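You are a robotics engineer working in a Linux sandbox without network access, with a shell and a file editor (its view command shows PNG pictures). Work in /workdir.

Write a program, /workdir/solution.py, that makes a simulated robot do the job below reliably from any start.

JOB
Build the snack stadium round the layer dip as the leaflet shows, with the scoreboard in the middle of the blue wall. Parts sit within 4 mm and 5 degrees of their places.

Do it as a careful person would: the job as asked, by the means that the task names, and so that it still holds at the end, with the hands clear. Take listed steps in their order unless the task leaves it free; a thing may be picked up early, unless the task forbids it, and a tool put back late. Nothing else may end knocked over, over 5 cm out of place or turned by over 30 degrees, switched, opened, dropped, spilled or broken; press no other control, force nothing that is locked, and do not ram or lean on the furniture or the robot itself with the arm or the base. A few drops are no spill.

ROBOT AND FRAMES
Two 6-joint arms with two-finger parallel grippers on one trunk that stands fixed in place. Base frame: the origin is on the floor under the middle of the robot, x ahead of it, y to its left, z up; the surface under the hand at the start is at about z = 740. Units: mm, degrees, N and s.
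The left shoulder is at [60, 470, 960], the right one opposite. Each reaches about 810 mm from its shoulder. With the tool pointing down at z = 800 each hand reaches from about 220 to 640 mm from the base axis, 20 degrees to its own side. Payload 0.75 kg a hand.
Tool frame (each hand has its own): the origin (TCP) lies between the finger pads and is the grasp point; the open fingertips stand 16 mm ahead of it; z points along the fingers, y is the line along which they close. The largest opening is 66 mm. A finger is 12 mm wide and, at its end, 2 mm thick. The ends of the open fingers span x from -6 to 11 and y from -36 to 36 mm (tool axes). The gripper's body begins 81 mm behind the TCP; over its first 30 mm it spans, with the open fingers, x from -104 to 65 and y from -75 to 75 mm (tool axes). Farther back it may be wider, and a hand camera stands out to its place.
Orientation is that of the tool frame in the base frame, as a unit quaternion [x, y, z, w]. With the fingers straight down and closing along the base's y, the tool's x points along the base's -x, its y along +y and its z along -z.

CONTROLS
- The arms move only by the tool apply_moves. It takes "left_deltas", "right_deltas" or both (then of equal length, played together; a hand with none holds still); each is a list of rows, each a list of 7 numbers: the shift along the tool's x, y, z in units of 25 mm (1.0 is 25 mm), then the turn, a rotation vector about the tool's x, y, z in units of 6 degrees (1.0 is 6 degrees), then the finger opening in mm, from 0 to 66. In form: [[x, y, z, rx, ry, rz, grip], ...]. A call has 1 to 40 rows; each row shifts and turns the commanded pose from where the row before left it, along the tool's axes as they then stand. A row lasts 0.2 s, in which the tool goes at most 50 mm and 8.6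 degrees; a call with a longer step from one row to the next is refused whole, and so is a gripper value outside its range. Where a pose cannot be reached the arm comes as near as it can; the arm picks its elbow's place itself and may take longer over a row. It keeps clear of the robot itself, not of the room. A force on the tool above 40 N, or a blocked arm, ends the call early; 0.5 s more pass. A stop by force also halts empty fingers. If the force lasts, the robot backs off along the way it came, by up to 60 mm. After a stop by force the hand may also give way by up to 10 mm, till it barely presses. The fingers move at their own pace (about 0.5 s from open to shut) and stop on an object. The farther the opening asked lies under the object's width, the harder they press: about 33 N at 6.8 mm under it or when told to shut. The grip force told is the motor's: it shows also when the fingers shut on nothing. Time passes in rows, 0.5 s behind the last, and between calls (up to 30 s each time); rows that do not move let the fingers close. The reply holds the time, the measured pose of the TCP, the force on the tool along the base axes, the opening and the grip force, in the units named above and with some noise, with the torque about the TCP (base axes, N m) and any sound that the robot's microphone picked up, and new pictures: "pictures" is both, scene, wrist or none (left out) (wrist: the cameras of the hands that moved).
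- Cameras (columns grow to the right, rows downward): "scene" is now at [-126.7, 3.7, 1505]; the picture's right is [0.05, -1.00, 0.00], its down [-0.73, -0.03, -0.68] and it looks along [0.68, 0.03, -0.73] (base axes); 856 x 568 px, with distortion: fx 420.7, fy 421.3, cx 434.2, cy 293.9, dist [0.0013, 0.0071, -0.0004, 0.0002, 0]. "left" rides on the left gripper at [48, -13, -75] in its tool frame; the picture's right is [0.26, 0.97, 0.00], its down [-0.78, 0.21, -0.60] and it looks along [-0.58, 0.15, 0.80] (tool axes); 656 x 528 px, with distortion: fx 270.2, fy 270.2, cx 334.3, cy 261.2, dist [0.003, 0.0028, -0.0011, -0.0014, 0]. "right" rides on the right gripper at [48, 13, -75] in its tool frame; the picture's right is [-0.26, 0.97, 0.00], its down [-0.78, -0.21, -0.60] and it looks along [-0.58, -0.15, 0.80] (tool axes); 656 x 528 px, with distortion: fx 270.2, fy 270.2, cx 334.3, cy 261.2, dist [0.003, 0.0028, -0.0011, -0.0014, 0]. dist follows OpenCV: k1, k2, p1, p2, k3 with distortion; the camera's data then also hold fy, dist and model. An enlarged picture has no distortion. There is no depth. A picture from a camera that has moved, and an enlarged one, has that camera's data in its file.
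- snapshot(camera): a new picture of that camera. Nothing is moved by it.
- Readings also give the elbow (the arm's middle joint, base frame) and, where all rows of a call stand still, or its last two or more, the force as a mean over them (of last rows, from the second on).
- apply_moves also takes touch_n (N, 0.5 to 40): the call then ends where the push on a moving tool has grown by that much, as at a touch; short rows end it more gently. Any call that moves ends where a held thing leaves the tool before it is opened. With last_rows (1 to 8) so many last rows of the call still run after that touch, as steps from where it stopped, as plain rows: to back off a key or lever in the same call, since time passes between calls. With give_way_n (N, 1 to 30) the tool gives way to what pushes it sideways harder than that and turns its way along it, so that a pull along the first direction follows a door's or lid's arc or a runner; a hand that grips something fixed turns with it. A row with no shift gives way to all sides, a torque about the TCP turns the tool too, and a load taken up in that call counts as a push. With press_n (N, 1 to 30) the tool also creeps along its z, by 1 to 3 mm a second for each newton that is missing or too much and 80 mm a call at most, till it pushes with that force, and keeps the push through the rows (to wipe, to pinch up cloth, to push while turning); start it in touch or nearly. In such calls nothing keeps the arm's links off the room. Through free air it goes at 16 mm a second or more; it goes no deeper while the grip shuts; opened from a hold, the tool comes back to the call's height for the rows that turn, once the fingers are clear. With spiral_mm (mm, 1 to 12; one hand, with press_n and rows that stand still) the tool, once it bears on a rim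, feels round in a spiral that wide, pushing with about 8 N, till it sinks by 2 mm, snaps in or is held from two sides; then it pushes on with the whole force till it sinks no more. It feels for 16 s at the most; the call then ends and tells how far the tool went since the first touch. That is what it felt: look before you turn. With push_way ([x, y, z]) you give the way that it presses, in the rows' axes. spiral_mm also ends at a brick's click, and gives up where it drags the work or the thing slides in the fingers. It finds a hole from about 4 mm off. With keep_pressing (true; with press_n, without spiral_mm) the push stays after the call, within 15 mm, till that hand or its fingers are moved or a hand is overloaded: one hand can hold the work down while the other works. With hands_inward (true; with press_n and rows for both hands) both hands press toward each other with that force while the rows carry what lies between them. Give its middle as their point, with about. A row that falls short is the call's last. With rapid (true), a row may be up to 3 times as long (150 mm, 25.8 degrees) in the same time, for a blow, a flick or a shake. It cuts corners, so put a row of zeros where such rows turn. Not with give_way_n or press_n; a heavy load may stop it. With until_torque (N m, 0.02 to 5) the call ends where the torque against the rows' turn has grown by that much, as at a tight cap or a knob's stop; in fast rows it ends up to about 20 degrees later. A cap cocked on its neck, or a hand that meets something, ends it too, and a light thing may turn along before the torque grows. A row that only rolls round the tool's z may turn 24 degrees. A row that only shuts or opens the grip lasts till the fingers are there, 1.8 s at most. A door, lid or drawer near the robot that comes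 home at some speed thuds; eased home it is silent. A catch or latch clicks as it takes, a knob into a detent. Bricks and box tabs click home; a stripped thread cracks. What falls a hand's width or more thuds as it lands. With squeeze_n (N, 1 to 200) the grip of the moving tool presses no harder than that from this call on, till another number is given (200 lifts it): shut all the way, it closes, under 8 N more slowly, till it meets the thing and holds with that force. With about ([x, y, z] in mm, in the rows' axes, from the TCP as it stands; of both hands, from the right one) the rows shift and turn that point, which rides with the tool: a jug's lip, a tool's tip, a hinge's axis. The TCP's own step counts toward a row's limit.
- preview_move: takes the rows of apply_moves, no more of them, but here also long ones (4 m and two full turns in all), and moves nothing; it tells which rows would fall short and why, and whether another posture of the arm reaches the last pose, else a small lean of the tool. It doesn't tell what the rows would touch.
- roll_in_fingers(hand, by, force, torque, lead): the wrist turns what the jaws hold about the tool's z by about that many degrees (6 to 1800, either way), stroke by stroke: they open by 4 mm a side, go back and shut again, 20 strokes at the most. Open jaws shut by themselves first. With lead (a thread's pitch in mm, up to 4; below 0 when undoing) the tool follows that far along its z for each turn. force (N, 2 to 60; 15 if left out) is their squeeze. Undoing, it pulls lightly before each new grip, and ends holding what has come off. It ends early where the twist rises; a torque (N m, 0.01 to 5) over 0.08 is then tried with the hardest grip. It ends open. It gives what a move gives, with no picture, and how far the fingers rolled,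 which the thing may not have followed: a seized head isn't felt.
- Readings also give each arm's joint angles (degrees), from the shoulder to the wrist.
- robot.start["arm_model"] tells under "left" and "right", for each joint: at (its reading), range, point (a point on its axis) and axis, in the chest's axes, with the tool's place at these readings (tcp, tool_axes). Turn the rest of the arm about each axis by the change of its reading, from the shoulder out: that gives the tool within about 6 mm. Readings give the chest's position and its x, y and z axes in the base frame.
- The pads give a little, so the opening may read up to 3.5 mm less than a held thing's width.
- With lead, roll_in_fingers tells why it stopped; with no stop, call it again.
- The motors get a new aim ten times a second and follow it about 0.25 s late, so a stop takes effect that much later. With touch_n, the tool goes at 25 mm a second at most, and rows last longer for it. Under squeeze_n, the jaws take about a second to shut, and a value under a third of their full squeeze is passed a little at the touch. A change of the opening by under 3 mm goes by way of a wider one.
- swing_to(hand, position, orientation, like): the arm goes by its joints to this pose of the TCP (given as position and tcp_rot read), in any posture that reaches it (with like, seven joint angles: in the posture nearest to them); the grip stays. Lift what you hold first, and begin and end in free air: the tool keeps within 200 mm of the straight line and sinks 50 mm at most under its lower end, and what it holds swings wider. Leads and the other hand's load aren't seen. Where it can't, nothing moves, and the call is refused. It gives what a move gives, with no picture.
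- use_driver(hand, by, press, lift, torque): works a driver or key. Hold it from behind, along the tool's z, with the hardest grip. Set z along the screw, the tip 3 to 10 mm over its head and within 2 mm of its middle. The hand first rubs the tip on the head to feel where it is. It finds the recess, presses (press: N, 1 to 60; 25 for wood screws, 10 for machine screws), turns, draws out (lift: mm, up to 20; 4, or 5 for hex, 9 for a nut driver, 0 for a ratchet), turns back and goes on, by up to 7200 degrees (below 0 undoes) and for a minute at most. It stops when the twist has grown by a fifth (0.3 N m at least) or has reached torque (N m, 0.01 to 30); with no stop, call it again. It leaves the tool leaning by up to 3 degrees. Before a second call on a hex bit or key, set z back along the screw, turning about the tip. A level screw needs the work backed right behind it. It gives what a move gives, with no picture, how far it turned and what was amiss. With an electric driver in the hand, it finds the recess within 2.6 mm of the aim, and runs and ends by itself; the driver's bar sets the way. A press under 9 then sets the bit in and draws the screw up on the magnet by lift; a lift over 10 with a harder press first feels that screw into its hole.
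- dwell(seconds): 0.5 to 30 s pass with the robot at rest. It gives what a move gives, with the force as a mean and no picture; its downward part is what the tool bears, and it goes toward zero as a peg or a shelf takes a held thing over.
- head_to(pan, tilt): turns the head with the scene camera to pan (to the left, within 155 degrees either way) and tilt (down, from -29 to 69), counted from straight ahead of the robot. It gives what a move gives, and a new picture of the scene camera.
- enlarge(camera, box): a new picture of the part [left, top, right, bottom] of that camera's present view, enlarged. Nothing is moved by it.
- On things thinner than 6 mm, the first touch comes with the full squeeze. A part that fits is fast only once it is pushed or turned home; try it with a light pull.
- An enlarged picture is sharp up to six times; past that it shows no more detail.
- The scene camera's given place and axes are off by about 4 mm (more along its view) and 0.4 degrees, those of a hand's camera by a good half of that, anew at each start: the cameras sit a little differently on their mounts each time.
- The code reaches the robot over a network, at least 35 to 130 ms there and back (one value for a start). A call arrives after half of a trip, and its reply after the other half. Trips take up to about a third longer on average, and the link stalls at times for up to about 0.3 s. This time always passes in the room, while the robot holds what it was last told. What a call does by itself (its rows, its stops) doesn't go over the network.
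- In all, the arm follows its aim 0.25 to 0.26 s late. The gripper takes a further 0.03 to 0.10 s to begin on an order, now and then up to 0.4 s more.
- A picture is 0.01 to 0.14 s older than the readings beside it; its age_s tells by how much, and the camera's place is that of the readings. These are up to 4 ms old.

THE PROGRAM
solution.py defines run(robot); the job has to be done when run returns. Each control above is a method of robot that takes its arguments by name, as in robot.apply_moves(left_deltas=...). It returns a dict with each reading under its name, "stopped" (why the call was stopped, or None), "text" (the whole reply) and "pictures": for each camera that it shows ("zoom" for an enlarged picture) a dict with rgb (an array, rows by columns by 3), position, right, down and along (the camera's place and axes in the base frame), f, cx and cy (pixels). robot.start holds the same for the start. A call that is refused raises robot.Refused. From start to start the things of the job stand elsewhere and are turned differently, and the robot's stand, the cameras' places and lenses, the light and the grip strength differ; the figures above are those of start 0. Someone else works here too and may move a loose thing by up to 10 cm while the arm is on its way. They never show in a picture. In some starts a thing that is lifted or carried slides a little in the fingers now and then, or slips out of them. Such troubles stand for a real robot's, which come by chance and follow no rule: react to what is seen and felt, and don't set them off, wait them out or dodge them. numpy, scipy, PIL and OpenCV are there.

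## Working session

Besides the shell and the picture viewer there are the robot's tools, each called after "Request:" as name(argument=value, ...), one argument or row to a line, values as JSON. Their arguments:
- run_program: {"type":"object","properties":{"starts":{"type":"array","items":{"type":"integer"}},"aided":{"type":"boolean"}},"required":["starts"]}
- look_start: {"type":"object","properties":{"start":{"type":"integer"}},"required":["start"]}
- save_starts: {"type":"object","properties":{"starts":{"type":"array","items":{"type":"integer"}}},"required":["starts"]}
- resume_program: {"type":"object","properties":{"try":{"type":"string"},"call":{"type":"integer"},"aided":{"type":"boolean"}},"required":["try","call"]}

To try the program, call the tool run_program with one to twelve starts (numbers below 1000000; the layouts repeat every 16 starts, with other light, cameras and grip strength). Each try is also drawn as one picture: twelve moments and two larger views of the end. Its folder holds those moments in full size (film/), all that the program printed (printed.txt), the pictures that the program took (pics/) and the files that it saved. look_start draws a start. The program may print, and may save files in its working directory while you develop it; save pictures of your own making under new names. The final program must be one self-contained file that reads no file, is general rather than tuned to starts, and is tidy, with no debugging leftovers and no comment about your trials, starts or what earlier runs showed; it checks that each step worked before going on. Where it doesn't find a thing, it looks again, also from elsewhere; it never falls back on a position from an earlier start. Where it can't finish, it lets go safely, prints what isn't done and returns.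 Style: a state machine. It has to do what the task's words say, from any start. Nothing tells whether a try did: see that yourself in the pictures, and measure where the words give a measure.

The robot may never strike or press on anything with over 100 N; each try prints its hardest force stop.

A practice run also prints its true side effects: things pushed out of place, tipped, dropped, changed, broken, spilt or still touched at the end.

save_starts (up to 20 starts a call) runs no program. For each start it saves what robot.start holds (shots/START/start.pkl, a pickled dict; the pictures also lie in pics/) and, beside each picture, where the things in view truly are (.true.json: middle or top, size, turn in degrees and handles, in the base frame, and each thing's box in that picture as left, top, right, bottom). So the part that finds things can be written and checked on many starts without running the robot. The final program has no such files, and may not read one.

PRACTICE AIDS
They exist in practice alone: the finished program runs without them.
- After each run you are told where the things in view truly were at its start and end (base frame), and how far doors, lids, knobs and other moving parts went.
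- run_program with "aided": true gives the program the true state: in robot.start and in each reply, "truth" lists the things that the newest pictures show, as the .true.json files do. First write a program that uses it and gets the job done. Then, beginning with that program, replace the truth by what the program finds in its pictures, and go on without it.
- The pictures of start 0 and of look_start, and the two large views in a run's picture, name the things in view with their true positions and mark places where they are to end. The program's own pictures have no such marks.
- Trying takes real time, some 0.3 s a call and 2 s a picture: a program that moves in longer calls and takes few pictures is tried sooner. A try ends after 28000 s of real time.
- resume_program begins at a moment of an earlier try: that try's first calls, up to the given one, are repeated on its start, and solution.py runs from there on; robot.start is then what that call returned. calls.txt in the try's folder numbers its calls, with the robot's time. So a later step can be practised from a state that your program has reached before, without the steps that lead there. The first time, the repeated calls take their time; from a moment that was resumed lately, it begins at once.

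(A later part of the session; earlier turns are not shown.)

Request:
run_program(
  starts=[0,1,2,3,5,6,7,12],
  aided=true,
)

```text
start 0: the program ran to its end; ended at 199 s after 78 calls; force stops 0; side effects: none; picture: runs/008_start0/film.png
truly, at the start (base frame, mm): stadium base middle [480.0, -55.0, 750.0], turned -90.0 degrees; layer dip dish middle [341.0, -340.0, 770.0], turned -92.0 degrees; red snack tray middle [465.0, -425.0, 761.0], turned -87.0 degrees; blue snack tray middle [537.0, -375.0, 761.0], turned -90.0 degrees; white snack tray middle [621.0, -324.0, 761.0], turned -99.0 degrees; black snack tray middle [613.0, -458.0, 761.0], turned -72.0 degrees; red stadium wall middle [437.0, 408.0, 778.0], turned 10.0 degrees; blue stadium wall middle [443.0, 373.0, 778.0], turned 10.0 degrees; white stadium wall middle [449.0, 337.0, 778.0], turned 10.0 degrees; white stadium wall middle [455.0, 302.0, 778.0], turned 10.0 degrees; corner post middle [298.0, -31.0, 782.0], turned 171.0 degrees; corner post middle [767.0, 245.0, 782.0], turned 46.0 degrees; corner post middle [697.0, 204.0, 782.0], turned 99.0 degrees; corner post middle [316.0, 243.0, 782.0], turned 163.0 degrees; goal post middle [320.0, 177.0, 808.0], turned -88.0 degrees; orange pennant middle [487.0, 162.0, 792.0], turned -87.0 degrees
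truly, at the end (base frame, mm): stadium base middle [480.0, -55.0, 750.0], turned -90.0 degrees; layer dip dish middle [341.0, -340.0, 770.0], turned -92.0 degrees; red snack tray middle [465.0, -425.0, 761.0], turned -87.0 degrees; blue snack tray middle [537.0, -375.0, 761.0], turned -90.0 degrees; white snack tray middle [621.0, -324.0, 761.0], turned -99.0 degrees; black snack tray middle [613.0, -458.0, 761.0], turned -72.0 degrees; red stadium wall middle [434.0, 412.0, 778.0], turned 10.0 degrees; blue stadium wall middle [443.0, 375.0, 779.0], turned 10.0 degrees; white stadium wall middle [448.0, 341.0, 778.0], turned 10.0 degrees; white stadium wall middle [454.0, 306.0, 778.0], turned 10.0 degrees; corner post middle [298.0, -31.0, 782.0], turned 171.0 degrees; corner post middle [767.0, 245.0, 782.0], turned 46.0 degrees; corner post middle [701.0, 204.0, 782.0], turned 99.0 degrees; corner post middle [316.0, 243.0, 782.0], turned 163.0 degrees; goal post middle [320.0, 177.0, 808.0], turned -88.0 degrees; orange pennant middle [487.0, 162.0, 792.0], turned -87.0 degrees
9)] dpart [-0.05 -3.01  0.09 -1.2   0.07 -0.19] dhand [-0.03  0.27  0.09]
  trial (0, -1.5) err [-1.25  0.07  7.44  0.68  1.2  -0.26]
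   spiral 8.1 s stopped in row 3 (left hand): it sank and bears again, or is held from two sides; the commanded pose is now the measured one ["left joints allow a turn about the tool's z of: [340.0, 0.0]", 'the left tool went since the first touch: [2.2, -6.5, -6.8]', 'stopped in row 3 (left hand): it sank and bears again, or is held from two sides; the commanded pose is now the measured one'] F [0.2, -0.6, 0.5] moved [  0.95  -9.13 -63.78   0.05  -1.66  -1.32]
   sync moved [ 0.23 -0.28  0.05 -0.47 -0.11  0.13]
   kin err [  0.77 -11.15 -55.59  -0.01  -0.5   -1.43]
 L8 after t148 w0.0 [(np.float64(0.5), 117), (np.float64(0.6), 181)] dpart [-0.66  2.61 -1.   -1.65 -0.77 -7.08] dhand [-0.02 -0.34 -0.31]
   RESULT [  0.41  -7.68 -54.53  -6.5   -1.36   3.24]
 L9 high t155 w0.0 [(np.float64(0.07), 195), (np.float64(0.8), 153)] dpart [-0.08 -0.9   0.02 -3.04  0.36  3.7 ] dhand [ 0.03 -0.15 -0.03]
  trial (0, 0, 2) err [-0.5  -0.14 18.42 -0.09 -0.17  2.05]
   spiral 12.6 s None ["left joints allow a turn about the tool's z of: [340.0, 0.0]"] F [-1.9, 1.2, 3.6] moved [ -1.88  -6.72 -76.71  -0.47  -0.65  -0.92]
   sync moved [-0.27  0.14 -0.33 -0.05  0.12  0.09]
   kin err [ -3.32 -10.03 -58.2   -0.7   -0.62   1.24]
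 L10 after t172 w0.0 [(np.float64(0.46), 203), (np.float64(0.68), 128)] dpart [-2.63 -3.07 -2.83 -2.88  0.65  1.99] dhand [-0.42 -0.26  0.67]
   RESULT [ -5.82 -18.18 -54.32   3.95  -0.61   2.53]
 L11 high t178 w0.0 [(np.float64(0.06), 195), (np.float64(0.78), 208)] dpart [-0.02  1.07  0.04  0.22 -0.03  1.09] dhand [-0.  0.  0.]
  trial (0, 0) err [-2.32  0.42 11.59  0.27  0.73 -0.43]
   spiral 12.6 s None ['left hand out of reach, approached as far as the arm can: row 3 (row 3: joint 6 at its end (1 is at the shoulder); short by 0.0 mm and 0.0 degrees)', "left joints allow a turn about the tool's z of: [350.0, 0.0]"] F [-0.2, 1.2, 4.2] moved [ -2.71  -4.13 -45.93   0.09   0.31  -0.21]
   sync moved [-0.8  -1.56 -0.31  0.32  0.15 -0.24]
   kin err [ -7.25  -4.37 -34.8    0.75   1.11  -0.88]
 L12 after t194 w0.0 [(np.float64(0.46), 179), (np.float64(0.95), 240)] dpart [-2.82 -5.17 -1.28 -0.95  0.84  2.23] dhand [-0.33 -0.22 -0.14]
   RESULT [ -8.09 -10.23 -31.67   3.17   1.55  -1.38]
 L13 left t199 w34.1 [(np.float64(0.37), 273), (np.float64(0.86), 5)] dpart [ 1.27  0.63 -2.57  1.33 -1.18  1.35] dhand [ 1.13 -1.44 -0.19]

start 1: the program ran to its end; ended at 170 s after 72 calls; force stops 0; side effects: stadium post1 is still touched; picture: runs/008_start1/film.png
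truly, at the start (base frame, mm): stadium base middle [480.0, 45.0, 750.0], turned -90.0 degrees; layer dip dish middle [337.0, -281.0, 770.0], turned -84.0 degrees; red snack tray middle [446.0, -263.0, 761.0], turned -89.0 degrees; blue snack tray middle [530.0, -279.0, 761.0], turned -88.0 degrees; white snack tray middle [613.0, -233.0, 761.0], turned -93.0 degrees; black snack tray middle [610.0, -356.0, 761.0], turned -95.0 degrees; red stadium wall middle [458.0, 535.0, 778.0], turned -10.0 degrees; blue stadium wall middle [452.0, 500.0, 778.0], turned -10.0 degrees; white stadium wall middle [445.0, 464.0, 778.0], turned -10.0 degrees; white stadium wall middle [439.0, 429.0, 778.0], turned -10.0 degrees; corner post middle [640.0, 429.0, 782.0], turned -179.0 degrees; corner post middle [444.0, 347.0, 782.0], turned -82.0 degrees; corner post middle [661.0, 142.0, 782.0], turned 45.0 degrees; corner post middle [733.0, 180.0, 782.0], turned 33.0 degrees; goal post middle [378.0, 279.0, 808.0], turned -90.0 degrees; orange pennant middle [544.0, 257.0, 792.0], turned -90.0 degrees
truly, at the end (base frame, mm): stadium base middle [480.0, 47.0, 750.0], turned -90.0 degrees; layer dip dish middle [337.0, -281.0, 770.0], turned -84.0 degrees; red snack tray middle [446.0, -263.0, 761.0], turned -89.0 degrees; blue snack tray middle [530.0, -279.0, 761.0], turned -88.0 degrees; white snack tray middle [613.0, -233.0, 761.0], turned -93.0 degrees; black snack tray middle [610.0, -356.0, 761.0], turned -95.0 degrees; red stadium wall middle [458.0, 535.0, 778.0], turned -10.0 degrees; blue stadium wall middle [452.0, 500.0, 778.0], turned -10.0 degrees; white stadium wall middle [445.0, 464.0, 778.0], turned -10.0 degrees; white stadium wall middle [439.0, 429.0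, 778.0], turned -10.0 degrees; corner post middle [601.0, 209.0, 791.0], turned -179.0 degrees; corner post middle [363.0, 208.0, 814.0], turned -96.0 degrees; corner post middle [661.0, 142.0, 782.0], turned 45.0 degrees; corner post middle [733.0, 180.0, 782.0], turned 33.0 degrees; goal post middle [379.0, 279.0, 808.0], turned -90.0 degrees; orange pennant middle [545.0, 257.0, 792.0], turned -90.0 degrees
0.08  0.06  0.16 -0.02 -0.18]
   kin err [ 3.58  0.39 -0.5  -0.52 -2.48  0.72]
 L4 after t90 w25.2 [(np.float64(0.86), 219), (np.float64(0.55), 289)] dpart [-0.05  0.33 -0.74 -0.44  0.3   0.6 ] dhand [-1.64 -0.23 -0.52]
   RESULT [ 1.62  0.36 -0.23 -0.1  -2.15  0.58]
 L5 left t94 w40.1 [(np.float64(0.93), 520), (np.float64(0.52), 306)] dpart [-0.01 -0.72  0.29 -2.04  0.05  0.13] dhand [ 0.11  0.11 -0.02]
 L6 hover t100 w44.0 [(np.float64(0.92), 520), (np.float64(0.52), 145)] dpart [ 1.03 -0.18  0.74 -0.07  0.03  0.23] dhand [-0.3   0.3   0.76]
 L7 lifted t112 w25.2 [(np.float64(0.86), 428), (np.float64(0.75), 169)] dpart [ 0.11  1.53 -0.46  0.16 -0.94  2.18] dhand [-0.41 -0.54  0.29]
 L8 high t119 w24.8 [(np.float64(0.87), 359), (np.float64(0.54), 369)] dpart [-0.32 -0.93  0.62  0.67 -0.41 -1.58] dhand [-1.94 -0.57  1.38]
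  trial (0, 0) err [ 2.01 -2.1  15.4  -0.32 -0.16  0.1 ]
   spiral 17.1 s None ["left joints allow a turn about the tool's z of: [260.0, -90.0]", 'the left tool went since the first touch: [3.3, 1.8, -3.8]'] F [2.5, 3.9, 10.9] moved [ 4.17  2.01 -5.43 -1.12 -1.43  5.5 ]
   sync moved [-0.14 -0.18  0.23  0.05  0.04 -0.17]
   kin err [ 7.47 -1.6  10.13 -1.37 -1.56  5.43]
 L9 after t139 w24.8 [(np.float64(0.77), 331), (np.float64(0.59), 361)] dpart [ 5.11 -0.23 -0.76 -0.28  5.52 -0.84] dhand [ 0.22 -0.1   0.67]
   RESULT [ 2.48 -2.53  9.78 -1.72  4.28  6.07]
 L10 high t147 w24.8 [(np.float64(0.78), 330), (np.float64(0.57), 394)] dpart [ 0.21 -0.36 -3.24  0.25  1.43  0.28] dhand [-1.56 -0.42  2.45]
  trial (0, 0) err [-1.01 -0.99 14.03 -0.08  0.06 -0.56]
   spiral 17.4 s None ["left joints allow a turn about the tool's z of: [270.0, -80.0]", 'the left tool went since the first touch: [0.6, 0.7, -4.2]'] F [-8.4, 4.0, 15.2] moved [ 1.93  0.21 -6.12 -1.16 -0.87 -4.94]
   sync moved [ 0.46 -0.12  0.34  0.01 -0.08 -0.07]
   kin err [ 2.21 -1.64  8.2  -1.22 -0.89 -5.58]
 L11 after t168 w24.8 [(np.float64(0.75), 296), (np.float64(0.56), 370)] dpart [-0.97  0.24 -4.16  0.13  1.64  0.73] dhand [-0.14 -0.25 -0.11]
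   RESULT [ 1.09 -1.4  12.25 -1.01  0.94 -6.13]
Traceback (most recent call last):
  File "solution.py", line 1156, in run
    try: main()
         ~~~~^^
  File "solution.py", line 1147, in main
    assert s.trials(L,a,at(-163,-120,9,90),12,[(0,0)],up=90) or s.trials(L,a,at(-163,-120,9,90),12,[(0,0)]);s.leave(L,a,40,B)
           ^^^^^^^^^^^^^^^^^^^^^^^^^^^^^^^^^^^^^^^^^^^^^^^^^^^^^^^^^^^^^^^^^^^^^^^^^^^^^^^^^^^^^^^^^^^^^^^^
AssertionError

start 2: the program ran to its end; ended at 192 s after 84 calls; force stops 0; side effects: none; picture: runs/008_start2/film.png
truly, at the start (base frame, mm): stadium base middle [484.0, -67.0, 750.0], turned -88.0 degrees; layer dip dish middle [344.0, -410.0, 770.0], turned 90.0 degrees; red snack tray middle [463.0, -395.0, 761.0], turned -95.0 degrees; blue snack tray middle [552.0, -374.0, 761.0], turned -92.0 degrees; white snack tray middle [619.0, -333.0, 761.0], turned -92.0 degrees; black snack tray middle [628.0, -453.0, 761.0], turned -87.0 degrees; red stadium wall middle [495.0, 443.0, 778.0], turned -12.0 degrees; blue stadium wall middle [488.0, 408.0, 778.0], turned -12.0 degrees; white stadium wall middle [481.0, 373.0, 778.0], turned -12.0 degrees; white stadium wall middle [473.0, 338.0, 778.0], turned -12.0 degrees; corner post middle [297.0, 171.0, 782.0], turned -7.0 degrees; corner post middle [658.0, 158.0, 782.0], turned 89.0 degrees; corner post middle [609.0, 262.0, 782.0], turned -139.0 degrees; corner post middle [325.0, 284.0, 782.0], turned 52.0 degrees; goal post middle [365.0, 198.0, 808.0], turned -91.0 degrees; orange pennant middle [530.0, 172.0, 792.0], turned -91.0 degrees
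truly, at the end (base frame, mm): stadium base middle [487.0, -56.0, 750.0], turned -89.0 degrees; layer dip dish middle [487.0, -55.0, 779.0], turned 92.0 degrees; red snack tray middle [463.0, -395.0, 761.0], turned -95.0 degrees; blue snack tray middle [552.0, -374.0, 761.0], turned -92.0 degrees; white snack tray middle [619.0, -333.0, 761.0], turned -92.0 degrees; black snack tray middle [628.0, -453.0, 761.0], turned -87.0 degrees; red stadium wall middle [495.0, 443.0, 778.0], turned -12.0 degrees; blue stadium wall middle [488.0, 408.0, 778.0], turned -12.0 degrees; white stadium wall middle [481.0, 373.0, 778.0], turned -12.0 degrees; white stadium wall middle [473.0, 338.0, 778.0], turned -12.0 degrees; corner post middle [297.0, 171.0, 782.0], turned -7.0 degrees; corner post middle [658.0, 158.0, 782.0], turned 89.0 degrees; corner post middle [609.0, 262.0, 782.0], turned -139.0 degrees; corner post middle [325.0, 284.0, 782.0], turned 52.0 degrees; goal post middle [365.0, 198.0, 808.0], turned -91.0 degrees; orange pennant middle [530.0, 172.0, 792.0], turned -91.0 degrees
d from two sides; the commanded pose is now the measured one'] F [-0.1, -0.4, 1.5] moved [  1.17   5.86 -12.08  -0.07  -2.1   -0.37]
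   sync moved [-0.05  0.11 -0.01 -0.01  0.04  0.17]
   kin err [-5.33  2.32  0.63  1.75  0.08 -0.96]
 L10 after t146 w5.3 [(np.float64(0.89), 455), (np.float64(0.34), 392)] dpart [ 1.62 -0.45  0.4   0.71  2.47  0.05] dhand [0.15 0.4  0.05]
   RESULT [-5.35  1.18 -0.14 -0.42 -0.54 -0.97]
 L11 high t150 w5.3 [(np.float64(0.85), 458), (np.float64(0.36), 452)] dpart [-0.13 -0.25  0.51  0.33  0.06  0.21] dhand [-0.96 -0.19  1.14]
  trial (0, 0, 1.5) err [ 0.91 -1.3  15.05 -0.08 -0.26  1.66]
   spiral 9.0 s stopped in row 3 (right hand): it sank and bears again, or is held from two sides; the commanded pose is now the measured one ["right joints allow a turn about the tool's z of: [130.0, -220.0]", 'the right tool went since the first touch: [-2.2, 6.7, -6.2]', 'stopped in row 3 (right hand): it sank and bears again, or is held from two sides; the commanded pose is now the measured one'] F [-1.0, -0.7, 2.3] moved [-0.02  8.14 -7.88  1.77 -2.01 -1.17]
   sync moved [ 0.03  0.04 -0.07  0.05  0.07  0.11]
   kin err [-8.84  2.13  9.34  1.93  1.46  0.6 ]
 L12 after t163 w5.3 [(np.float64(0.86), 465), (np.float64(0.29), 420)] dpart [-3.66 -1.    2.71  1.12 -5.95 -0.4 ] dhand [-0.48  0.3   0.31]
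   RESULT [-8.13  6.2   8.04  7.75  0.05 -0.04]
 L13 high t168 w5.3 [(np.float64(0.82), 464), (np.float64(0.27), 426)] dpart [ 0.34  0.5   0.21 -0.66  0.4  -0.08] dhand [ 0.39 -0.49  0.62]
  trial (0, 0) err [-1.13  0.29 15.77 -0.06  0.07 -0.01]
   spiral 15.9 s stopped in row 3 (right hand): it sank and bears again, or is held from two sides; the commanded pose is now the measured one ["right joints allow a turn about the tool's z of: [130.0, -210.0]", 'the right tool went since the first touch: [0.2, 9.5, -12.2]', 'stopped in row 3 (right hand): it sank and bears again, or is held from two sides; the commanded pose is now the measured one'] F [-1.5, 0.1, 0.9] moved [  1.29   9.97 -14.69   0.36  -1.81  -0.21]
   sync moved [-0.09  0.02 -0.    0.03  0.04 -0.02]
   kin err [-11.37   3.78   1.48   1.73   0.4   -0.24]
 L14 after t187 w5.3 [(np.float64(0.85), 467), (np.float64(0.26), 393)] dpart [ 1.68 -0.62  0.06  0.9   2.46  0.06] dhand [-0.98  0.88  0.95]
   RESULT [-11.5    1.53   1.56  -0.71  -0.7   -0.53]
 L15 left t192 w20.5 [(np.float64(0.87), 520), (np.float64(0.31), 520)] dpart [ 0.16  1.1  -1.62 -0.39 -0.05 -0.12] dhand [ 1.46 -0.6  -1.95]

start 3: the program ran to its end; ended at 210 s after 86 calls; force stops 0; side effects: none; picture: runs/008_start3/film.png
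truly, at the start (base frame, mm): stadium base middle [480.0, -22.0, 750.0], turned -91.0 degrees; layer dip dish middle [341.0, -371.0, 770.0], turned -82.0 degrees; red snack tray middle [458.0, -330.0, 761.0], turned -97.0 degrees; blue snack tray middle [535.0, -371.0, 761.0], turned -89.0 degrees; white snack tray middle [616.0, -275.0, 761.0], turned -90.0 degrees; black snack tray middle [603.0, -406.0, 761.0], turned -91.0 degrees; red stadium wall middle [499.0, 468.0, 778.0], turned -3.0 degrees; blue stadium wall middle [497.0, 432.0, 778.0], turned -3.0 degrees; white stadium wall middle [495.0, 396.0, 778.0], turned -3.0 degrees; white stadium wall middle [493.0, 360.0, 778.0], turned -3.0 degrees; corner post middle [292.0, 87.0, 782.0], turned -38.0 degrees; corner post middle [315.0, 246.0, 782.0], turned -7.0 degrees; corner post middle [695.0, 210.0, 782.0], turned -41.0 degrees; corner post middle [341.0, 517.0, 782.0], turned 139.0 degrees; goal post middle [396.0, 226.0, 808.0], turned -88.0 degrees; orange pennant middle [563.0, 210.0, 792.0], turned -88.0 degrees
truly, at the end (base frame, mm): stadium base middle [477.0, -24.0, 750.0], turned -91.0 degrees; layer dip dish middle [341.0, -371.0, 770.0], turned -82.0 degrees; red snack tray middle [393.0, -22.0, 770.0], turned -90.0 degrees; blue snack tray middle [535.0, -371.0, 761.0], turned -89.0 degrees; white snack tray middle [616.0, -275.0, 761.0], turned -90.0 degrees; black snack tray middle [603.0, -406.0, 761.0], turned -91.0 degrees; red stadium wall middle [499.0, 468.0, 778.0], turned -3.0 degrees; blue stadium wall middle [497.0, 432.0, 778.0], turned -3.0 degrees; white stadium wall middle [495.0, 396.0, 778.0], turned -3.0 degrees; white stadium wall middle [493.0, 360.0, 778.0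], turned -3.0 degrees; corner post middle [292.0, 87.0, 782.0], turned -38.0 degrees; corner post middle [315.0, 246.0, 782.0], turned -7.0 degrees; corner post middle [695.0, 210.0, 782.0], turned -41.0 degrees; corner post middle [341.0, 517.0, 782.0], turned 139.0 degrees; goal post middle [396.0, 226.0, 808.0], turned -88.0 degrees; orange pennant middle [563.0, 210.0, 792.0], turned -88.0 degrees
(0.84), 300), (np.float64(0.4), 347)] dpart [-0.17  0.02 -0.18 -0.21 -0.11  0.27] dhand [-0.57  0.21  0.07]
  trial (0, -2) err [ 0.47 -4.35 14.33 -0.03 -0.35  0.17]
   spiral 17.4 s None ["right joints allow a turn about the tool's z of: [240.0, -100.0]", 'the right tool went since the first touch: [3.0, -0.9, -0.9]'] F [-6.5, -5.2, 11.8] moved [ 4.39  0.95 -2.11  1.39 -0.32 -0.84]
   sync moved [-0.2   0.53  0.19  0.09  0.02  0.28]
   kin err [-1.83  0.16 12.95  0.25  1.13 -0.4 ]
 L10 after t169 w45.2 [(np.float64(0.92), 297), (np.float64(0.36), 334)] dpart [ 0.29  0.31 -0.47 -0.67  0.9   0.09] dhand [ 0.59 -0.01 -0.29]
   RESULT [-1.41  0.63 13.01 -0.27  0.26 -0.11]
 L11 high t173 w45.2 [(np.float64(0.85), 300), (np.float64(0.38), 350)] dpart [ 0.1   0.05 -0.08 -0.17  0.04  0.17] dhand [-0.43  0.29  0.02]
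  trial (0, 0, 1.2) err [ 0.07  1.33 14.05 -0.05  0.17  1.03]
   spiral 2.9 s stopped in row 3 (right hand): it sank and bears again, or is held from two sides; the commanded pose is now the measured one ["right joints allow a turn about the tool's z of: [250.0, -100.0]", 'the right tool went since the first touch: [0.8, 1.8, -11.2]', 'stopped in row 3 (right hand): it sank and bears again, or is held from two sides; the commanded pose is now the measured one'] F [3.1, 2.0, 0.9] moved [  1.51   2.68 -12.34   0.63   0.06  -1.13]
   sync moved [-0.01 -0.01 -0.09  0.01  0.01  0.03]
   kin err [-2.93  3.15  1.85 -0.12  0.81 -0.07]
 L12 after t180 w45.2 [(np.float64(0.91), 228), (np.float64(0.4), 315)] dpart [ 0.1  -0.13  0.13  0.34  0.27 -0.15] dhand [ 0.2  -0.18  0.29]
   RESULT [-2.7   3.59  1.97  0.43  0.47 -0.18]
 L13 high t184 w45.2 [(np.float64(0.9), 298), (np.float64(0.53), 351)] dpart [ 0.29  0.09 -0.45 -0.27 -0.09  0.26] dhand [-1.35  0.19  1.52]
  trial (0, 0) err [ 1.3  -0.79 15.22 -0.07  0.11  0.  ]
   spiral 17.9 s None ["right joints allow a turn about the tool's z of: [250.0, -100.0]", 'the right tool went since the first touch: [2.1, 0.6, -5.7]'] F [0.6, -1.1, 9.5] moved [  2.32   2.66 -11.7    0.82  -0.17  -0.58]
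   sync moved [-0.13  0.1  -0.02 -0.08  0.01  0.01]
   kin err [-1.84  1.63  3.77  0.08  0.85 -0.57]
 L14 after t206 w45.2 [(np.float64(0.92), 223), (np.float64(0.57), 310)] dpart [-0.14 -0.17  0.55  0.37  0.93 -0.45] dhand [ 0.5  -0.59 -0.22]
   RESULT [-1.59  2.25  3.08  0.61 -0.29 -0.5 ]
 L15 left t210 w56.2 [(np.float64(0.88), 336), (np.float64(0.39), 483)] dpart [ 2.57 -4.54 -1.79 -0.05  0.9   1.27] dhand [-0.24 -0.48  1.45]

start 5: the program ran to its end; ended at 290 s after 294 calls; force stops 0; side effects: none; picture: runs/008_start5/film.png
truly, at the start (base frame, mm): stadium base middle [480.0, -55.0, 750.0], turned -90.0 degrees; layer dip dish middle [357.0, -399.0, 770.0], turned -75.0 degrees; red snack tray middle [458.0, -375.0, 761.0], turned -90.0 degrees; blue snack tray middle [525.0, -398.0, 761.0], turned -89.0 degrees; white snack tray middle [604.0, -325.0, 761.0], turned -87.0 degrees; black snack tray middle [616.0, -455.0, 761.0], turned -100.0 degrees; red stadium wall middle [443.0, 391.0, 778.0], turned -8.0 degrees; blue stadium wall middle [438.0, 356.0, 778.0], turned -8.0 degrees; white stadium wall middle [433.0, 320.0, 778.0], turned -8.0 degrees; white stadium wall middle [428.0, 284.0, 778.0], turned -8.0 degrees; corner post middle [397.0, 460.0, 782.0], turned -115.0 degrees; corner post middle [561.0, 503.0, 782.0], turned -91.0 degrees; corner post middle [301.0, 36.0, 782.0], turned -65.0 degrees; corner post middle [622.0, 190.0, 782.0], turned 39.0 degrees; goal post middle [320.0, 177.0, 808.0], turned -86.0 degrees; orange pennant middle [487.0, 165.0, 792.0], turned -86.0 degrees
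truly, at the end (base frame, mm): stadium base middle [480.0, -55.0, 750.0], turned -90.0 degrees; layer dip dish middle [357.0, -399.0, 770.0], turned -75.0 degrees; red snack tray middle [458.0, -375.0, 761.0], turned -90.0 degrees; blue snack tray middle [525.0, -398.0, 761.0], turned -89.0 degrees; white snack tray middle [604.0, -325.0, 761.0], turned -87.0 degrees; black snack tray middle [616.0, -455.0, 761.0], turned -100.0 degrees; red stadium wall middle [443.0, 391.0, 778.0], turned -8.0 degrees; blue stadium wall middle [438.0, 356.0, 778.0], turned -8.0 degrees; white stadium wall middle [433.0, 320.0, 778.0], turned -8.0 degrees; white stadium wall middle [428.0, 284.0, 778.0], turned -8.0 degrees; corner post middle [397.0, 460.0, 782.0], turned -115.0 degrees; corner post middle [561.0, 503.0, 782.0], turned -91.0 degrees; corner post middle [301.0, 36.0, 782.0], turned -65.0 degrees; corner post middle [622.0, 190.0, 782.0], turned 39.0 degrees; goal post middle [320.0, 177.0, 808.0], turned -86.0 degrees; orange pennant middle [487.0, 165.0, 792.0], turned -86.0 degrees
[(480, -55)] [443]
cal left [1.91 1.25 0.7  0.5  0.93 1.  ]

start 6: the program ran to its end; ended at 258 s after 122 calls; force stops 0; side effects: none; picture: runs/008_start6/film.png
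truly, at the start (base frame, mm): stadium base middle [445.0, 32.0, 750.0], turned -88.0 degrees; layer dip dish middle [348.0, -341.0, 770.0], turned 84.0 degrees; red snack tray middle [464.0, -325.0, 761.0], turned -91.0 degrees; blue snack tray middle [532.0, -323.0, 761.0], turned -91.0 degrees; white snack tray middle [616.0, -225.0, 761.0], turned -90.0 degrees; black snack tray middle [612.0, -374.0, 761.0], turned -87.0 degrees; red stadium wall middle [522.0, 508.0, 778.0], turned -10.0 degrees; blue stadium wall middle [515.0, 472.0, 778.0], turned -10.0 degrees; white stadium wall middle [509.0, 437.0, 778.0], turned -10.0 degrees; white stadium wall middle [502.0, 402.0, 778.0], turned -10.0 degrees; corner post middle [310.0, 347.0, 782.0], turned 79.0 degrees; corner post middle [352.0, 408.0, 782.0], turned 27.0 degrees; corner post middle [674.0, 131.0, 782.0], turned 6.0 degrees; corner post middle [384.0, 599.0, 782.0], turned -148.0 degrees; goal post middle [386.0, 291.0, 808.0], turned -92.0 degrees; orange pennant middle [551.0, 262.0, 792.0], turned -92.0 degrees
truly, at the end (base frame, mm): stadium base middle [450.0, 31.0, 750.0], turned -89.0 degrees; layer dip dish middle [348.0, -341.0, 770.0], turned 84.0 degrees; red snack tray middle [464.0, -325.0, 761.0], turned -91.0 degrees; blue snack tray middle [532.0, -323.0, 761.0], turned -91.0 degrees; white snack tray middle [616.0, -225.0, 761.0], turned -90.0 degrees; black snack tray middle [612.0, -374.0, 761.0], turned -87.0 degrees; red stadium wall middle [522.0, 508.0, 778.0], turned -10.0 degrees; blue stadium wall middle [515.0, 472.0, 778.0], turned -10.0 degrees; white stadium wall middle [509.0, 437.0, 778.0], turned -10.0 degrees; white stadium wall middle [502.0, 402.0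, 778.0], turned -10.0 degrees; corner post middle [310.0, 347.0, 782.0], turned 79.0 degrees; corner post middle [327.0, 191.0, 791.0], turned 1.0 degrees; corner post middle [674.0, 131.0, 782.0], turned 6.0 degrees; corner post middle [566.0, 196.0, 791.0], turned -179.0 degrees; goal post middle [382.0, 290.0, 808.0], turned -93.0 degrees; orange pennant middle [697.0, 205.0, 742.0], turned 101.0 degrees
went since the first touch: [1.2, 0.3, -38.1]', 'stopped in row 3 (left hand): it sank and bears again, or is held from two sides; the commanded pose is now the measured one'] F [-3.5, 2.6, 0.9] moved [  3.62   1.01 -43.83  -0.32  -0.69   0.35]
   sync moved [-0.08 -0.12  0.02 -0.11  0.04  0.07]
   kin err [  1.83   4.15 -27.75   0.4   -0.8    0.65]
 L18 after t209 w0.0 [(np.float64(0.62), 29), (np.float64(0.56), 444), (np.float64(0.26), 271)] dpart [ 0.05  1.18 -0.23 -0.79 -0.02  0.66] dhand [-3.57  0.03  0.65]
   RESULT [ -0.09  -1.03 -27.03   0.61   0.59  -0.95]
 L19 high t215 w0.0 [(np.float64(0.69), 106), (np.float64(0.51), 344), (np.float64(0.32), 137)] dpart [ 1.38 -0.63 -0.62  0.25  0.82 -0.48] dhand [-0.17 -0.34  0.3 ]
  trial (-1.2, 0) err [-1.63 -1.42 18.43  0.06  0.17 -0.18]
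   spiral 20.0 s None ["left joints allow a turn about the tool's z of: [240.0, -100.0]", 'the left tool went since the first touch: [1.4, -1.3, -4.3]'] F [-2.1, -1.4, 10.0] moved [  3.79  -0.83 -46.66  -0.12  -1.42  -3.33]
   sync moved [-0.04 -0.83  0.23 -0.15  0.03 -0.22]
   kin err [ -0.64   3.61 -28.44   1.45  -0.17  -3.74]
 L20 after t238 w0.0 [(np.float64(0.53), 36), (np.float64(0.6), 438), (np.float64(0.37), 274)] dpart [-0.32  1.85 -1.24 -1.68  0.91  0.75] dhand [-2.81  0.01  2.13]
   RESULT [ -2.21  -1.51 -25.27   0.66   1.55  -3.94]
 L21 high t244 w0.0 [(np.float64(0.66), 101), (np.float64(0.55), 347), (np.float64(0.39), 141)] dpart [ 1.18 -0.89 -0.05  0.67  0.15 -0.75] dhand [0.65 0.69 1.32]
  trial (0, 0) err [-0.06  0.9  17.9  -0.33 -0.27  0.42]
   spiral 5.9 s stopped in row 3 (left hand): it sank and bears again, or is held from two sides; the commanded pose is now the measured one ["left joints allow a turn about the tool's z of: [240.0, -100.0]", 'the left tool went since the first touch: [0.7, 1.0, -23.4]', 'stopped in row 3 (left hand): it sank and bears again, or is held from two sides; the commanded pose is now the measured one'] F [5.7, -5.8, 2.3] moved [  5.64  -1.71 -45.32   0.05   1.14   1.39]
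   sync moved [-0.25 -0.41 -0.08  0.06  0.01 -0.25]
   kin err [  2.56   4.85 -27.11  -1.46  -0.08   1.56]
 L22 after t254 w0.0 [(np.float64(0.49), 28), (np.float64(0.58), 418), (np.float64(0.26), 254)] dpart [0.   0.89 0.94 0.37 0.93 0.02] dhand [-1.27  0.86 -0.12]
   RESULT [  0.52   4.4  -28.07  -2.58  -0.77   2.94]
 L23 left t258 w19.9 [(np.float64(0.16), 136), (np.float64(0.29), 245)] dpart [-1.53 -0.33  0.26  0.03 -1.37  0.49] dhand [ 0.1  -0.43 -0.08]

start 7: the program ran to its end; ended at 216 s after 86 calls; force stops 0; side effects: none; picture: runs/008_start7/film.png
truly, at the start (base frame, mm): stadium base middle [430.0, -5.0, 750.0], turned -90.0 degrees; layer dip dish middle [320.0, -306.0, 770.0], turned -89.0 degrees; red snack tray middle [423.0, -359.0, 761.0], turned -90.0 degrees; blue snack tray middle [495.0, -314.0, 761.0], turned -88.0 degrees; white snack tray middle [569.0, -284.0, 761.0], turned -96.0 degrees; black snack tray middle [570.0, -415.0, 761.0], turned -90.0 degrees; red stadium wall middle [436.0, 446.0, 778.0], turned 1.0 degrees; blue stadium wall middle [436.0, 410.0, 778.0], turned 1.0 degrees; white stadium wall middle [437.0, 374.0, 778.0], turned 1.0 degrees; white stadium wall middle [438.0, 338.0, 778.0], turned 1.0 degrees; corner post middle [286.0, 269.0, 782.0], turned -94.0 degrees; corner post middle [415.0, 535.0, 782.0], turned 174.0 degrees; corner post middle [728.0, 247.0, 782.0], turned -171.0 degrees; corner post middle [563.0, 291.0, 782.0], turned -97.0 degrees; goal post middle [386.0, 210.0, 808.0], turned -82.0 degrees; orange pennant middle [554.0, 211.0, 792.0], turned -82.0 degrees
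truly, at the end (base frame, mm): stadium base middle [435.0, -5.0, 750.0], turned -90.0 degrees; layer dip dish middle [320.0, -306.0, 770.0], turned -89.0 degrees; red snack tray middle [423.0, -359.0, 761.0], turned -90.0 degrees; blue snack tray middle [495.0, -314.0, 761.0], turned -88.0 degrees; white snack tray middle [569.0, -284.0, 761.0], turned -96.0 degrees; black snack tray middle [570.0, -415.0, 761.0], turned -90.0 degrees; red stadium wall middle [436.0, 446.0, 778.0], turned 1.0 degrees; blue stadium wall middle [436.0, 410.0, 778.0], turned 1.0 degrees; white stadium wall middle [437.0, 374.0, 778.0], turned 1.0 degrees; white stadium wall middle [438.0, 338.0, 778.0], turned 1.0 degrees; corner post middle [286.0, 269.0, 782.0], turned -94.0 degrees; corner post middle [415.0, 535.0, 782.0], turned 174.0 degrees; corner post middle [728.0, 247.0, 782.0], turned -171.0 degrees; corner post middle [563.0, 291.0, 782.0], turned -97.0 degrees; goal post middle [420.0, 102.0, 783.0], turned -99.0 degrees; orange pennant middle [552.0, 211.0, 792.0], turned -82.0 degrees
p.float64(0.51), 121), (np.float64(0.96), 482)] dpart [-0.48  0.47 -0.93  0.13  1.58 -0.93] dhand [ 0.13 -0.17  0.15]
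  trial (0, -1.5) err [-2.92  0.12 14.5   0.2   0.33 -0.1 ]
   spiral 14.3 s stopped in row 3 (left hand): it sank and bears again, or is held from two sides; the commanded pose is now the measured one ["left joints allow a turn about the tool's z of: [250.0, -100.0]", 'the left tool went since the first touch: [-10.8, -0.8, -13.9]', 'stopped in row 3 (left hand): it sank and bears again, or is held from two sides; the commanded pose is now the measured one'] F [-0.9, 1.8, 0.1] moved [-10.64  -1.38 -17.3   -0.28  -1.13  -0.94]
   sync moved [ 0.12 -0.18  0.27 -0.07 -0.08  0.09]
   kin err [-0.89 -8.99 -2.44  1.4  -0.02 -0.94]
 L10 after t159 w0.0 [(np.float64(0.5), 66), (np.float64(0.91), 497)] dpart [-0.24  1.63 -1.87 -1.27 -2.1   2.18] dhand [-0.13  0.22 -0.04]
   RESULT [-2.77 -9.73 -0.68  3.67  2.05 -2.26]
 L11 high t164 w0.0 [(np.float64(0.4), 90), (np.float64(0.92), 481)] dpart [ 1.15  0.89 -0.29 -0.89  0.04  0.72] dhand [-0.02 -0.28  0.04]
  trial (2, 2) err [ 2.68  2.75 17.15  0.14 -0.19  0.07]
   spiral 18.1 s None ["left joints allow a turn about the tool's z of: [240.0, -100.0]", 'the left tool went since the first touch: [0.0, 0.9, -2.1]'] F [-11.6, 11.0, 14.5] moved [  0.62   0.53 -18.66  -0.35  -0.69  -0.87]
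   sync moved [ 0.25 -0.3   0.23 -0.05 -0.13  0.1 ]
   kin err [ 2.92  4.56 -1.28  0.96 -0.6  -0.7 ]
 L12 after t185 w0.0 [(np.float64(0.41), 71), (np.float64(0.59), 518)] dpart [ 1.44 -0.98  1.07 -0.35 -0.39 -1.84] dhand [-1.15 -0.99 -0.2 ]
   RESULT [ 4.99  2.86 -2.96  1.4  -1.25  0.87]
 L13 high t190 w0.0 [(np.float64(0.36), 95), (np.float64(0.63), 510)] dpart [ 1.5   0.97  0.84 -1.33 -0.74  1.  ] dhand [ 0.06 -0.05  0.36]
  trial (0, 0) err [-0.55 -0.93 14.75 -0.18  0.54 -0.04]
   spiral 18.4 s None ["left joints allow a turn about the tool's z of: [240.0, -100.0]", 'the left tool went since the first touch: [2.9, -0.9, -0.8]'] F [6.7, -8.5, 9.4] moved [  2.84  -0.94 -18.78  -1.22  -1.01  -1.33]
   sync moved [ 0.33 -0.23  0.29 -0.07 -0.13 -0.05]
   kin err [ 2.05  3.58 -3.79  0.96 -0.74 -1.41]
 L14 after t211 w0.0 [(np.float64(0.4), 81), (np.float64(0.62), 519)] dpart [ 1.15 -1.25  2.2   1.    1.35 -2.14] dhand [-3.7   1.43 -0.19]
   RESULT [ 2.26 -0.06 -6.32 -0.58 -2.6   0.09]
 L15 left t216 w24.1 [(np.float64(0.27), 329), (np.float64(0.72), 520)] dpart [ 0.17  0.18 -0.09 -0.49 -2.21 -0.32] dhand [-0.   -0.33 -0.13]

start 12: the program ran to its end; ended at 201 s after 83 calls; force stops 0; side effects: stadium post3 is still touched; picture: runs/008_start12/film.png
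truly, at the start (base frame, mm): stadium base middle [493.0, -59.0, 750.0], turned -89.0 degrees; layer dip dish middle [350.0, -372.0, 770.0], turned -95.0 degrees; red snack tray middle [466.0, -395.0, 761.0], turned -85.0 degrees; blue snack tray middle [537.0, -375.0, 761.0], turned -90.0 degrees; white snack tray middle [614.0, -331.0, 761.0], turned -103.0 degrees; black snack tray middle [627.0, -473.0, 761.0], turned -85.0 degrees; red stadium wall middle [450.0, 423.0, 778.0], turned 0.0 degrees; blue stadium wall middle [450.0, 387.0, 778.0], turned 0.0 degrees; white stadium wall middle [450.0, 351.0, 778.0], turned 0.0 degrees; white stadium wall middle [450.0, 315.0, 778.0], turned 0.0 degrees; corner post middle [411.0, 254.0, 782.0], turned -127.0 degrees; corner post middle [627.0, 234.0, 782.0], turned 9.0 degrees; corner post middle [288.0, 145.0, 782.0], turned 155.0 degrees; corner post middle [416.0, 530.0, 782.0], turned 99.0 degrees; goal post middle [391.0, 181.0, 808.0], turned -90.0 degrees; orange pennant middle [557.0, 158.0, 792.0], turned -90.0 degrees
truly, at the end (base frame, mm): stadium base middle [499.0, -65.0, 750.0], turned -90.0 degrees; layer dip dish middle [350.0, -372.0, 770.0], turned -95.0 degrees; red snack tray middle [466.0, -395.0, 761.0], turned -85.0 degrees; blue snack tray middle [537.0, -375.0, 761.0], turned -90.0 degrees; white snack tray middle [614.0, -331.0, 761.0], turned -103.0 degrees; black snack tray middle [627.0, -473.0, 761.0], turned -85.0 degrees; red stadium wall middle [450.0, 423.0, 778.0], turned 0.0 degrees; blue stadium wall middle [450.0, 387.0, 778.0], turned 0.0 degrees; white stadium wall middle [450.0, 351.0, 778.0], turned 0.0 degrees; white stadium wall middle [450.0, 315.0, 778.0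], turned 0.0 degrees; corner post middle [411.0, 254.0, 782.0], turned -127.0 degrees; corner post middle [627.0, 234.0, 782.0], turned 9.0 degrees; corner post middle [288.0, 145.0, 782.0], turned 155.0 degrees; corner post middle [379.0, 96.0, 816.0], turned 90.0 degrees; goal post middle [390.0, 181.0, 808.0], turned -93.0 degrees; orange pennant middle [557.0, 158.0, 792.0], turned -90.0 degrees
.41), 267)] dpart [ 6.88  1.27 -5.34 -2.44 14.   -1.69] dhand [0.28 0.27 0.24]
   RESULT [-1.17  1.47  8.19  1.13 13.47  1.95]
 L9 high t141 w25.2 [(np.float64(0.87), 178), (np.float64(0.48), 370)] dpart [ 0.31 -0.57 -0.96  1.4   0.98  1.64] dhand [-0.27 -0.07 -0.05]
  trial (0, -1.5) err [-0.59 -2.05 15.3   0.04 -0.07 -0.13]
   spiral 17.4 s None ["left joints allow a turn about the tool's z of: [280.0, -60.0]", 'the left tool went since the first touch: [0.0, 0.2, -1.9]'] F [7.3, -4.3, 9.9] moved [ 1.62 -0.18 -4.01 -1.79 -1.54  0.72]
   sync moved [-0.02 -0.26  0.1   0.17 -0.03 -0.29]
   kin err [ 2.1  -3.68 11.43 -1.61 -1.61  0.31]
 L10 after t162 w25.2 [(np.float64(0.88), 184), (np.float64(0.49), 328)] dpart [-0.79 -0.47 -0.26  0.48 -0.4  -1.84] dhand [-1.73  0.39 -0.39]
   RESULT [ 0.79 -3.87 11.71 -3.23 -1.85  1.74]
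 L11 high t166 w25.2 [(np.float64(0.87), 205), (np.float64(0.49), 356)] dpart [-0.29 -0.31  0.08  0.82 -0.6   1.43] dhand [-0.27 -0.14  0.11]
  trial (2, 2) err [ 1.3   1.95 14.9  -0.34  0.09  0.39]
   spiral 3.9 s stopped in row 3 (left hand): it sank and bears again, or is held from two sides; the commanded pose is now the measured one ["left joints allow a turn about the tool's z of: [270.0, -70.0]", 'the left tool went since the first touch: [0.8, -2.4, -11.1]', 'stopped in row 3 (left hand): it sank and bears again, or is held from two sides; the commanded pose is now the measured one'] F [-2.3, 0.8, 1.5] moved [  1.54  -3.64 -14.67   0.02  -0.62  -0.15]
   sync moved [-0.14 -0.25  0.21  0.03 -0.05 -0.08]
   kin err [ 3.1  -1.93  0.45 -0.3  -0.59  0.16]
 L12 after t174 w25.2 [(np.float64(0.92), 167), (np.float64(0.49), 275)] dpart [ 0.98  0.26 -0.54 -0.26  2.18  0.54] dhand [-1.13  1.58 -0.01]
   RESULT [ 0.92 -0.1   0.33  0.19  1.54 -0.19]
 L13 high t178 w25.2 [(np.float64(0.89), 193), (np.float64(0.48), 382)] dpart [-0.96  0.14  0.37 -0.25 -1.58  0.01] dhand [-0.07 -0.32  0.02]
  trial (0, 0) err [ 0.39 -1.7  15.   -0.46  0.05 -0.08]
   spiral 17.4 s None ["left joints allow a turn about the tool's z of: [280.0, -70.0]", 'the left tool went since the first touch: [-0.8, 0.4, -1.3]'] F [3.6, 1.9, 11.6] moved [ 0.06 -0.06 -3.68 -1.34 -1.55  1.04]
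   sync moved [-0.19 -0.09 -0.04  0.03  0.15  0.01]
   kin err [ 1.24 -2.75 11.33 -1.8  -1.34  0.97]
 L14 after t199 w25.2 [(np.float64(0.87), 205), (np.float64(0.49), 313)] dpart [-0.57 -0.41 -0.37  0.54 -1.14 -0.74] dhand [-0.64 -0.24 -0.18]
   RESULT [ 0.8  -3.21 11.92 -2.59 -2.4   1.34]
```

```bash
cd /workdir; for k in 12 1; do echo == $k; sed 's/np.float64//g; s/left joints allow[^"]*"//; s/stopped in row 3 (left hand): //g; s/; the commanded pose is now the measured one//g' runs/008_start$k/printed.txt | cut -c1-230 | head -40; done
```

```text
== 12
[(493, -59)] [450]
cal left [2.2  1.75 0.95 0.87 0.78 1.15]
 L1 hover t50 w46.0 [((0.93), 520), (0.0, 0)] dpart [-2.74  0.08 -0.16  0.17 -0.1   0.71] dhand [0.66 1.5  0.25]
 L2 lifted t61 w25.2 [((0.87), 374), (0.0, 0)] dpart [ 0.12 -0.19 -0.78  0.07 -0.45  0.  ] dhand [0.55 0.16 0.01]
 L3 high t70 w25.2 [((0.84), 229), ((0.96), 328)] dpart [-0.23  0.19  1.37 -0.09 -0.39  0.23] dhand [-0.58 -0.    0.03]
  trial (1.5, 0) err [ 0.46  0.73 14.55  0.33  0.3  -0.21]
   spiral 18.2 s None [", 'the left tool went since the first touch: [0.5, 0.2, -0.6]'] F [7.5, -10.1, 10.3] moved [  1.95  -1.43 -15.11  -1.81  -1.66  -1.3 ]
   sync moved [ 0.1  -0.47  0.37 -0.15 -0.09  0.07]
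   kin err [ 3.76 -2.69 -0.2  -1.65 -1.43 -1.44]
 L4 after t91 w25.2 [((0.85), 196), ((0.46), 245)] dpart [ 1.17  0.33 -0.03 -0.77  1.    0.59] dhand [-2.48  2.16 -0.05]
   RESULT [ 0.5  -0.3  -0.66 -0.91 -0.46 -1.56]
 L5 high t96 w25.2 [((0.85), 223), ((0.55), 302)] dpart [-0.96  0.12 -0.67 -0.14 -0.31 -0.53] dhand [ 0.02 -0.19  0.05]
  trial (0, 1.5) err [ 0.6  -1.74 16.43 -0.64 -0.1   0.01]
   spiral 17.4 s None [", 'the left tool went since the first touch: [1.6, -0.7, -1.6]'] F [5.7, -9.4, 7.3] moved [ 2.62 -1.21 -4.78 -0.86 -0.68 -0.9 ]
   sync moved [-0.02  0.09  0.2   0.02  0.03  0.05]
   kin err [ 3.63 -3.53 11.86 -1.49 -0.73 -0.84]
 L6 after t117 w25.2 [((0.86), 235), ((0.52), 298)] dpart [ 0.1  -0.6   0.46  0.85 -0.8  -1.3 ] dhand [-1.45  0.82 -0.  ]
   RESULT [ 2.5  -3.49 11.59 -2.74 -1.58  0.2 ]
 L7 high t121 w25.2 [((0.83), 235), ((0.52), 317)] dpart [0.03 0.02 0.08 0.02 0.09 0.08] dhand [-0.01  0.15 -0.08]
  trial (-1.5, 0) err [-1.55  0.06 15.15 -0.05  0.08  0.31]
   spiral 11.3 s it sank and bears again, or is held from two sides [", 'the left tool went since the first touch: [7.5, 0.5, -5.9]', 'it sank and bears again, or is held from two sides'] F [-1.3, 1.9, -0.9] moved [  7.67  -0.17 -
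   sync moved [ 0.23  0.56  0.11  0.12 -0.01  0.13]
   kin err [ 6.8  -0.24  5.2  -0.82 -0.51 -0.47]
 L8 after t136 w25.2 [((0.85), 165), ((0.41), 267)] dpart [ 6.88  1.27 -5.34 -2.44 14.   -1.69] dhand [0.28 0.27 0.24]
   RESULT [-1.17  1.47  8.19  1.13 13.47  1.95]
 L9 high t141 w25.2 [((0.87), 178), ((0.48), 370)] dpart [ 0.31 -0.57 -0.96  1.4   0.98  1.64] dhand [-0.27 -0.07 -0.05]
  trial (0, -1.5) err [-0.59 -2.05 15.3   0.04 -0.07 -0.13]
   spiral 17.4 s None [", 'the left tool went since the first touch: [0.0, 0.2, -1.9]'] F [7.3, -4.3, 9.9] moved [ 1.62 -0.18 -4.01 -1.79 -1.54  0.72]
   sync moved [-0.02 -0.26  0.1   0.17 -0.03 -0.29]
   kin err [ 2.1  -3.68 11.43 -1.61 -1.61  0.31]
 L10 after t162 w25.2 [((0.88), 184), ((0.49), 328)] dpart [-0.79 -0.47 -0.26  0.48 -0.4  -1.84] dhand [-1.73  0.39 -0.39]
   RESULT [ 0.79 -3.87 11.71 -3.23 -1.85  1.74]
 L11 high t166 w25.2 [((0.87), 205), ((0.49), 356)] dpart [-0.29 -0.31  0.08  0.82 -0.6   1.43] dhand [-0.27 -0.14  0.11]
  trial (2, 2) err [ 1.3   1.95 14.9  -0.34  0.09  0.39]
   spiral 3.9 s it sank and bears again, or is held from two sides [", 'the left tool went since the first touch: [0.8, -2.4, -11.1]', 'it sank and bears again, or is held from two sides'] F [-2.3, 0.8, 1.5] moved [  1.54  -3.64 -
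   sync moved [-0.14 -0.25  0.21  0.03 -0.05 -0.08]
   kin err [ 3.1  -1.93  0.45 -0.3  -0.59  0.16]
 L12 after t174 w25.2 [((0.92), 167), ((0.49), 275)] dpart [ 0.98  0.26 -0.54 -0.26  2.18  0.54] dhand [-1.13  1.58 -0.01]
   RESULT [ 0.92 -0.1   0.33  0.19  1.54 -0.19]
 L13 high t178 w25.2 [((0.89), 193), ((0.48), 382)] dpart [-0.96  0.14  0.37 -0.25 -1.58  0.01] dhand [-0.07 -0.32  0.02]
== 1
[(480, 45)] [458]
cal left [2.32 1.22 1.48 0.39 0.85 0.92]
 L1 hover t49 w46.1 [((0.93), 520), ((0.86), 14)] dpart [ 0.95  0.12  0.04  0.02  0.01 -0.01] dhand [ 0.31  0.71 -0.11]
 L2 lifted t61 w25.2 [((0.89), 374), (0.0, 0)] dpart [-1.9   0.28  1.8  -0.23 -2.36 -0.01] dhand [0.35 0.45 0.25]
 L3 high t68 w25.2 [((0.87), 306), ((0.98), 291)] dpart [-0.07  0.14  0.   -0.23 -0.08 -0.24] dhand [-0.06  0.09  0.68]
  trial (0, 0) err [-0.12  0.72 14.08  0.02 -0.04  0.01]
   spiral 18.2 s None [", 'the left tool went since the first touch: [-0.4, 0.9, -0.8]'] F [0.1, 2.0, 9.6] moved [  1.8    0.16 -14.7   -0.7   -2.42   0.89]
   sync moved [-0.05 -0.08  0.06  0.16 -0.02 -0.18]
   kin err [ 3.58  0.39 -0.5  -0.52 -2.48  0.72]
 L4 after t90 w25.2 [((0.86), 219), ((0.55), 289)] dpart [-0.05  0.33 -0.74 -0.44  0.3   0.6 ] dhand [-1.64 -0.23 -0.52]
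   RESULT [ 1.62  0.36 -0.23 -0.1  -2.15  0.58]
 L5 left t94 w40.1 [((0.93), 520), ((0.52), 306)] dpart [-0.01 -0.72  0.29 -2.04  0.05  0.13] dhand [ 0.11  0.11 -0.02]
 L6 hover t100 w44.0 [((0.92), 520), ((0.52), 145)] dpart [ 1.03 -0.18  0.74 -0.07  0.03  0.23] dhand [-0.3   0.3   0.76]
 L7 lifted t112 w25.2 [((0.86), 428), ((0.75), 169)] dpart [ 0.11  1.53 -0.46  0.16 -0.94  2.18] dhand [-0.41 -0.54  0.29]
 L8 high t119 w24.8 [((0.87), 359), ((0.54), 369)] dpart [-0.32 -0.93  0.62  0.67 -0.41 -1.58] dhand [-1.94 -0.57  1.38]
  trial (0, 0) err [ 2.01 -2.1  15.4  -0.32 -0.16  0.1 ]
   spiral 17.1 s None [", 'the left tool went since the first touch: [3.3, 1.8, -3.8]'] F [2.5, 3.9, 10.9] moved [ 4.17  2.01 -5.43 -1.12 -1.43  5.5 ]
   sync moved [-0.14 -0.18  0.23  0.05  0.04 -0.17]
   kin err [ 7.47 -1.6  10.13 -1.37 -1.56  5.43]
 L9 after t139 w24.8 [((0.77), 331), ((0.59), 361)] dpart [ 5.11 -0.23 -0.76 -0.28  5.52 -0.84] dhand [ 0.22 -0.1   0.67]
   RESULT [ 2.48 -2.53  9.78 -1.72  4.28  6.07]
 L10 high t147 w24.8 [((0.78), 330), ((0.57), 394)] dpart [ 0.21 -0.36 -3.24  0.25  1.43  0.28] dhand [-1.56 -0.42  2.45]
  trial (0, 0) err [-1.01 -0.99 14.03 -0.08  0.06 -0.56]
   spiral 17.4 s None [", 'the left tool went since the first touch: [0.6, 0.7, -4.2]'] F [-8.4, 4.0, 15.2] moved [ 1.93  0.21 -6.12 -1.16 -0.87 -4.94]
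   sync moved [ 0.46 -0.12  0.34  0.01 -0.08 -0.07]
   kin err [ 2.21 -1.64  8.2  -1.22 -0.89 -5.58]
 L11 after t168 w24.8 [((0.75), 296), ((0.56), 370)] dpart [-0.97  0.24 -4.16  0.13  1.64  0.73] dhand [-0.14 -0.25 -0.11]
   RESULT [ 1.09 -1.4  12.25 -1.01  0.94 -6.13]
Traceback (most recent call last):
  File "solution.py", line 1156, in run
    try: main()
         ~~~~^^
  File "solution.py", line 1147, in main
    assert s.trials(L,a,at(-163,-120,9,90),12,[(0,0)],up=90) or s.trials(L,a,at(-163,-120,9,90),12,[(0,0)]);s.leave(L,a,40,B)
           ^^^^^^^^^^^^^^^^^^^^^^^^^^^^^^^^^^^^^^^^^^^^^^^^^^^^^^^^^^^^^^^^^^^^^^^^^^^^^^^^^^^^^^^^^^^^^^^^
AssertionError
```

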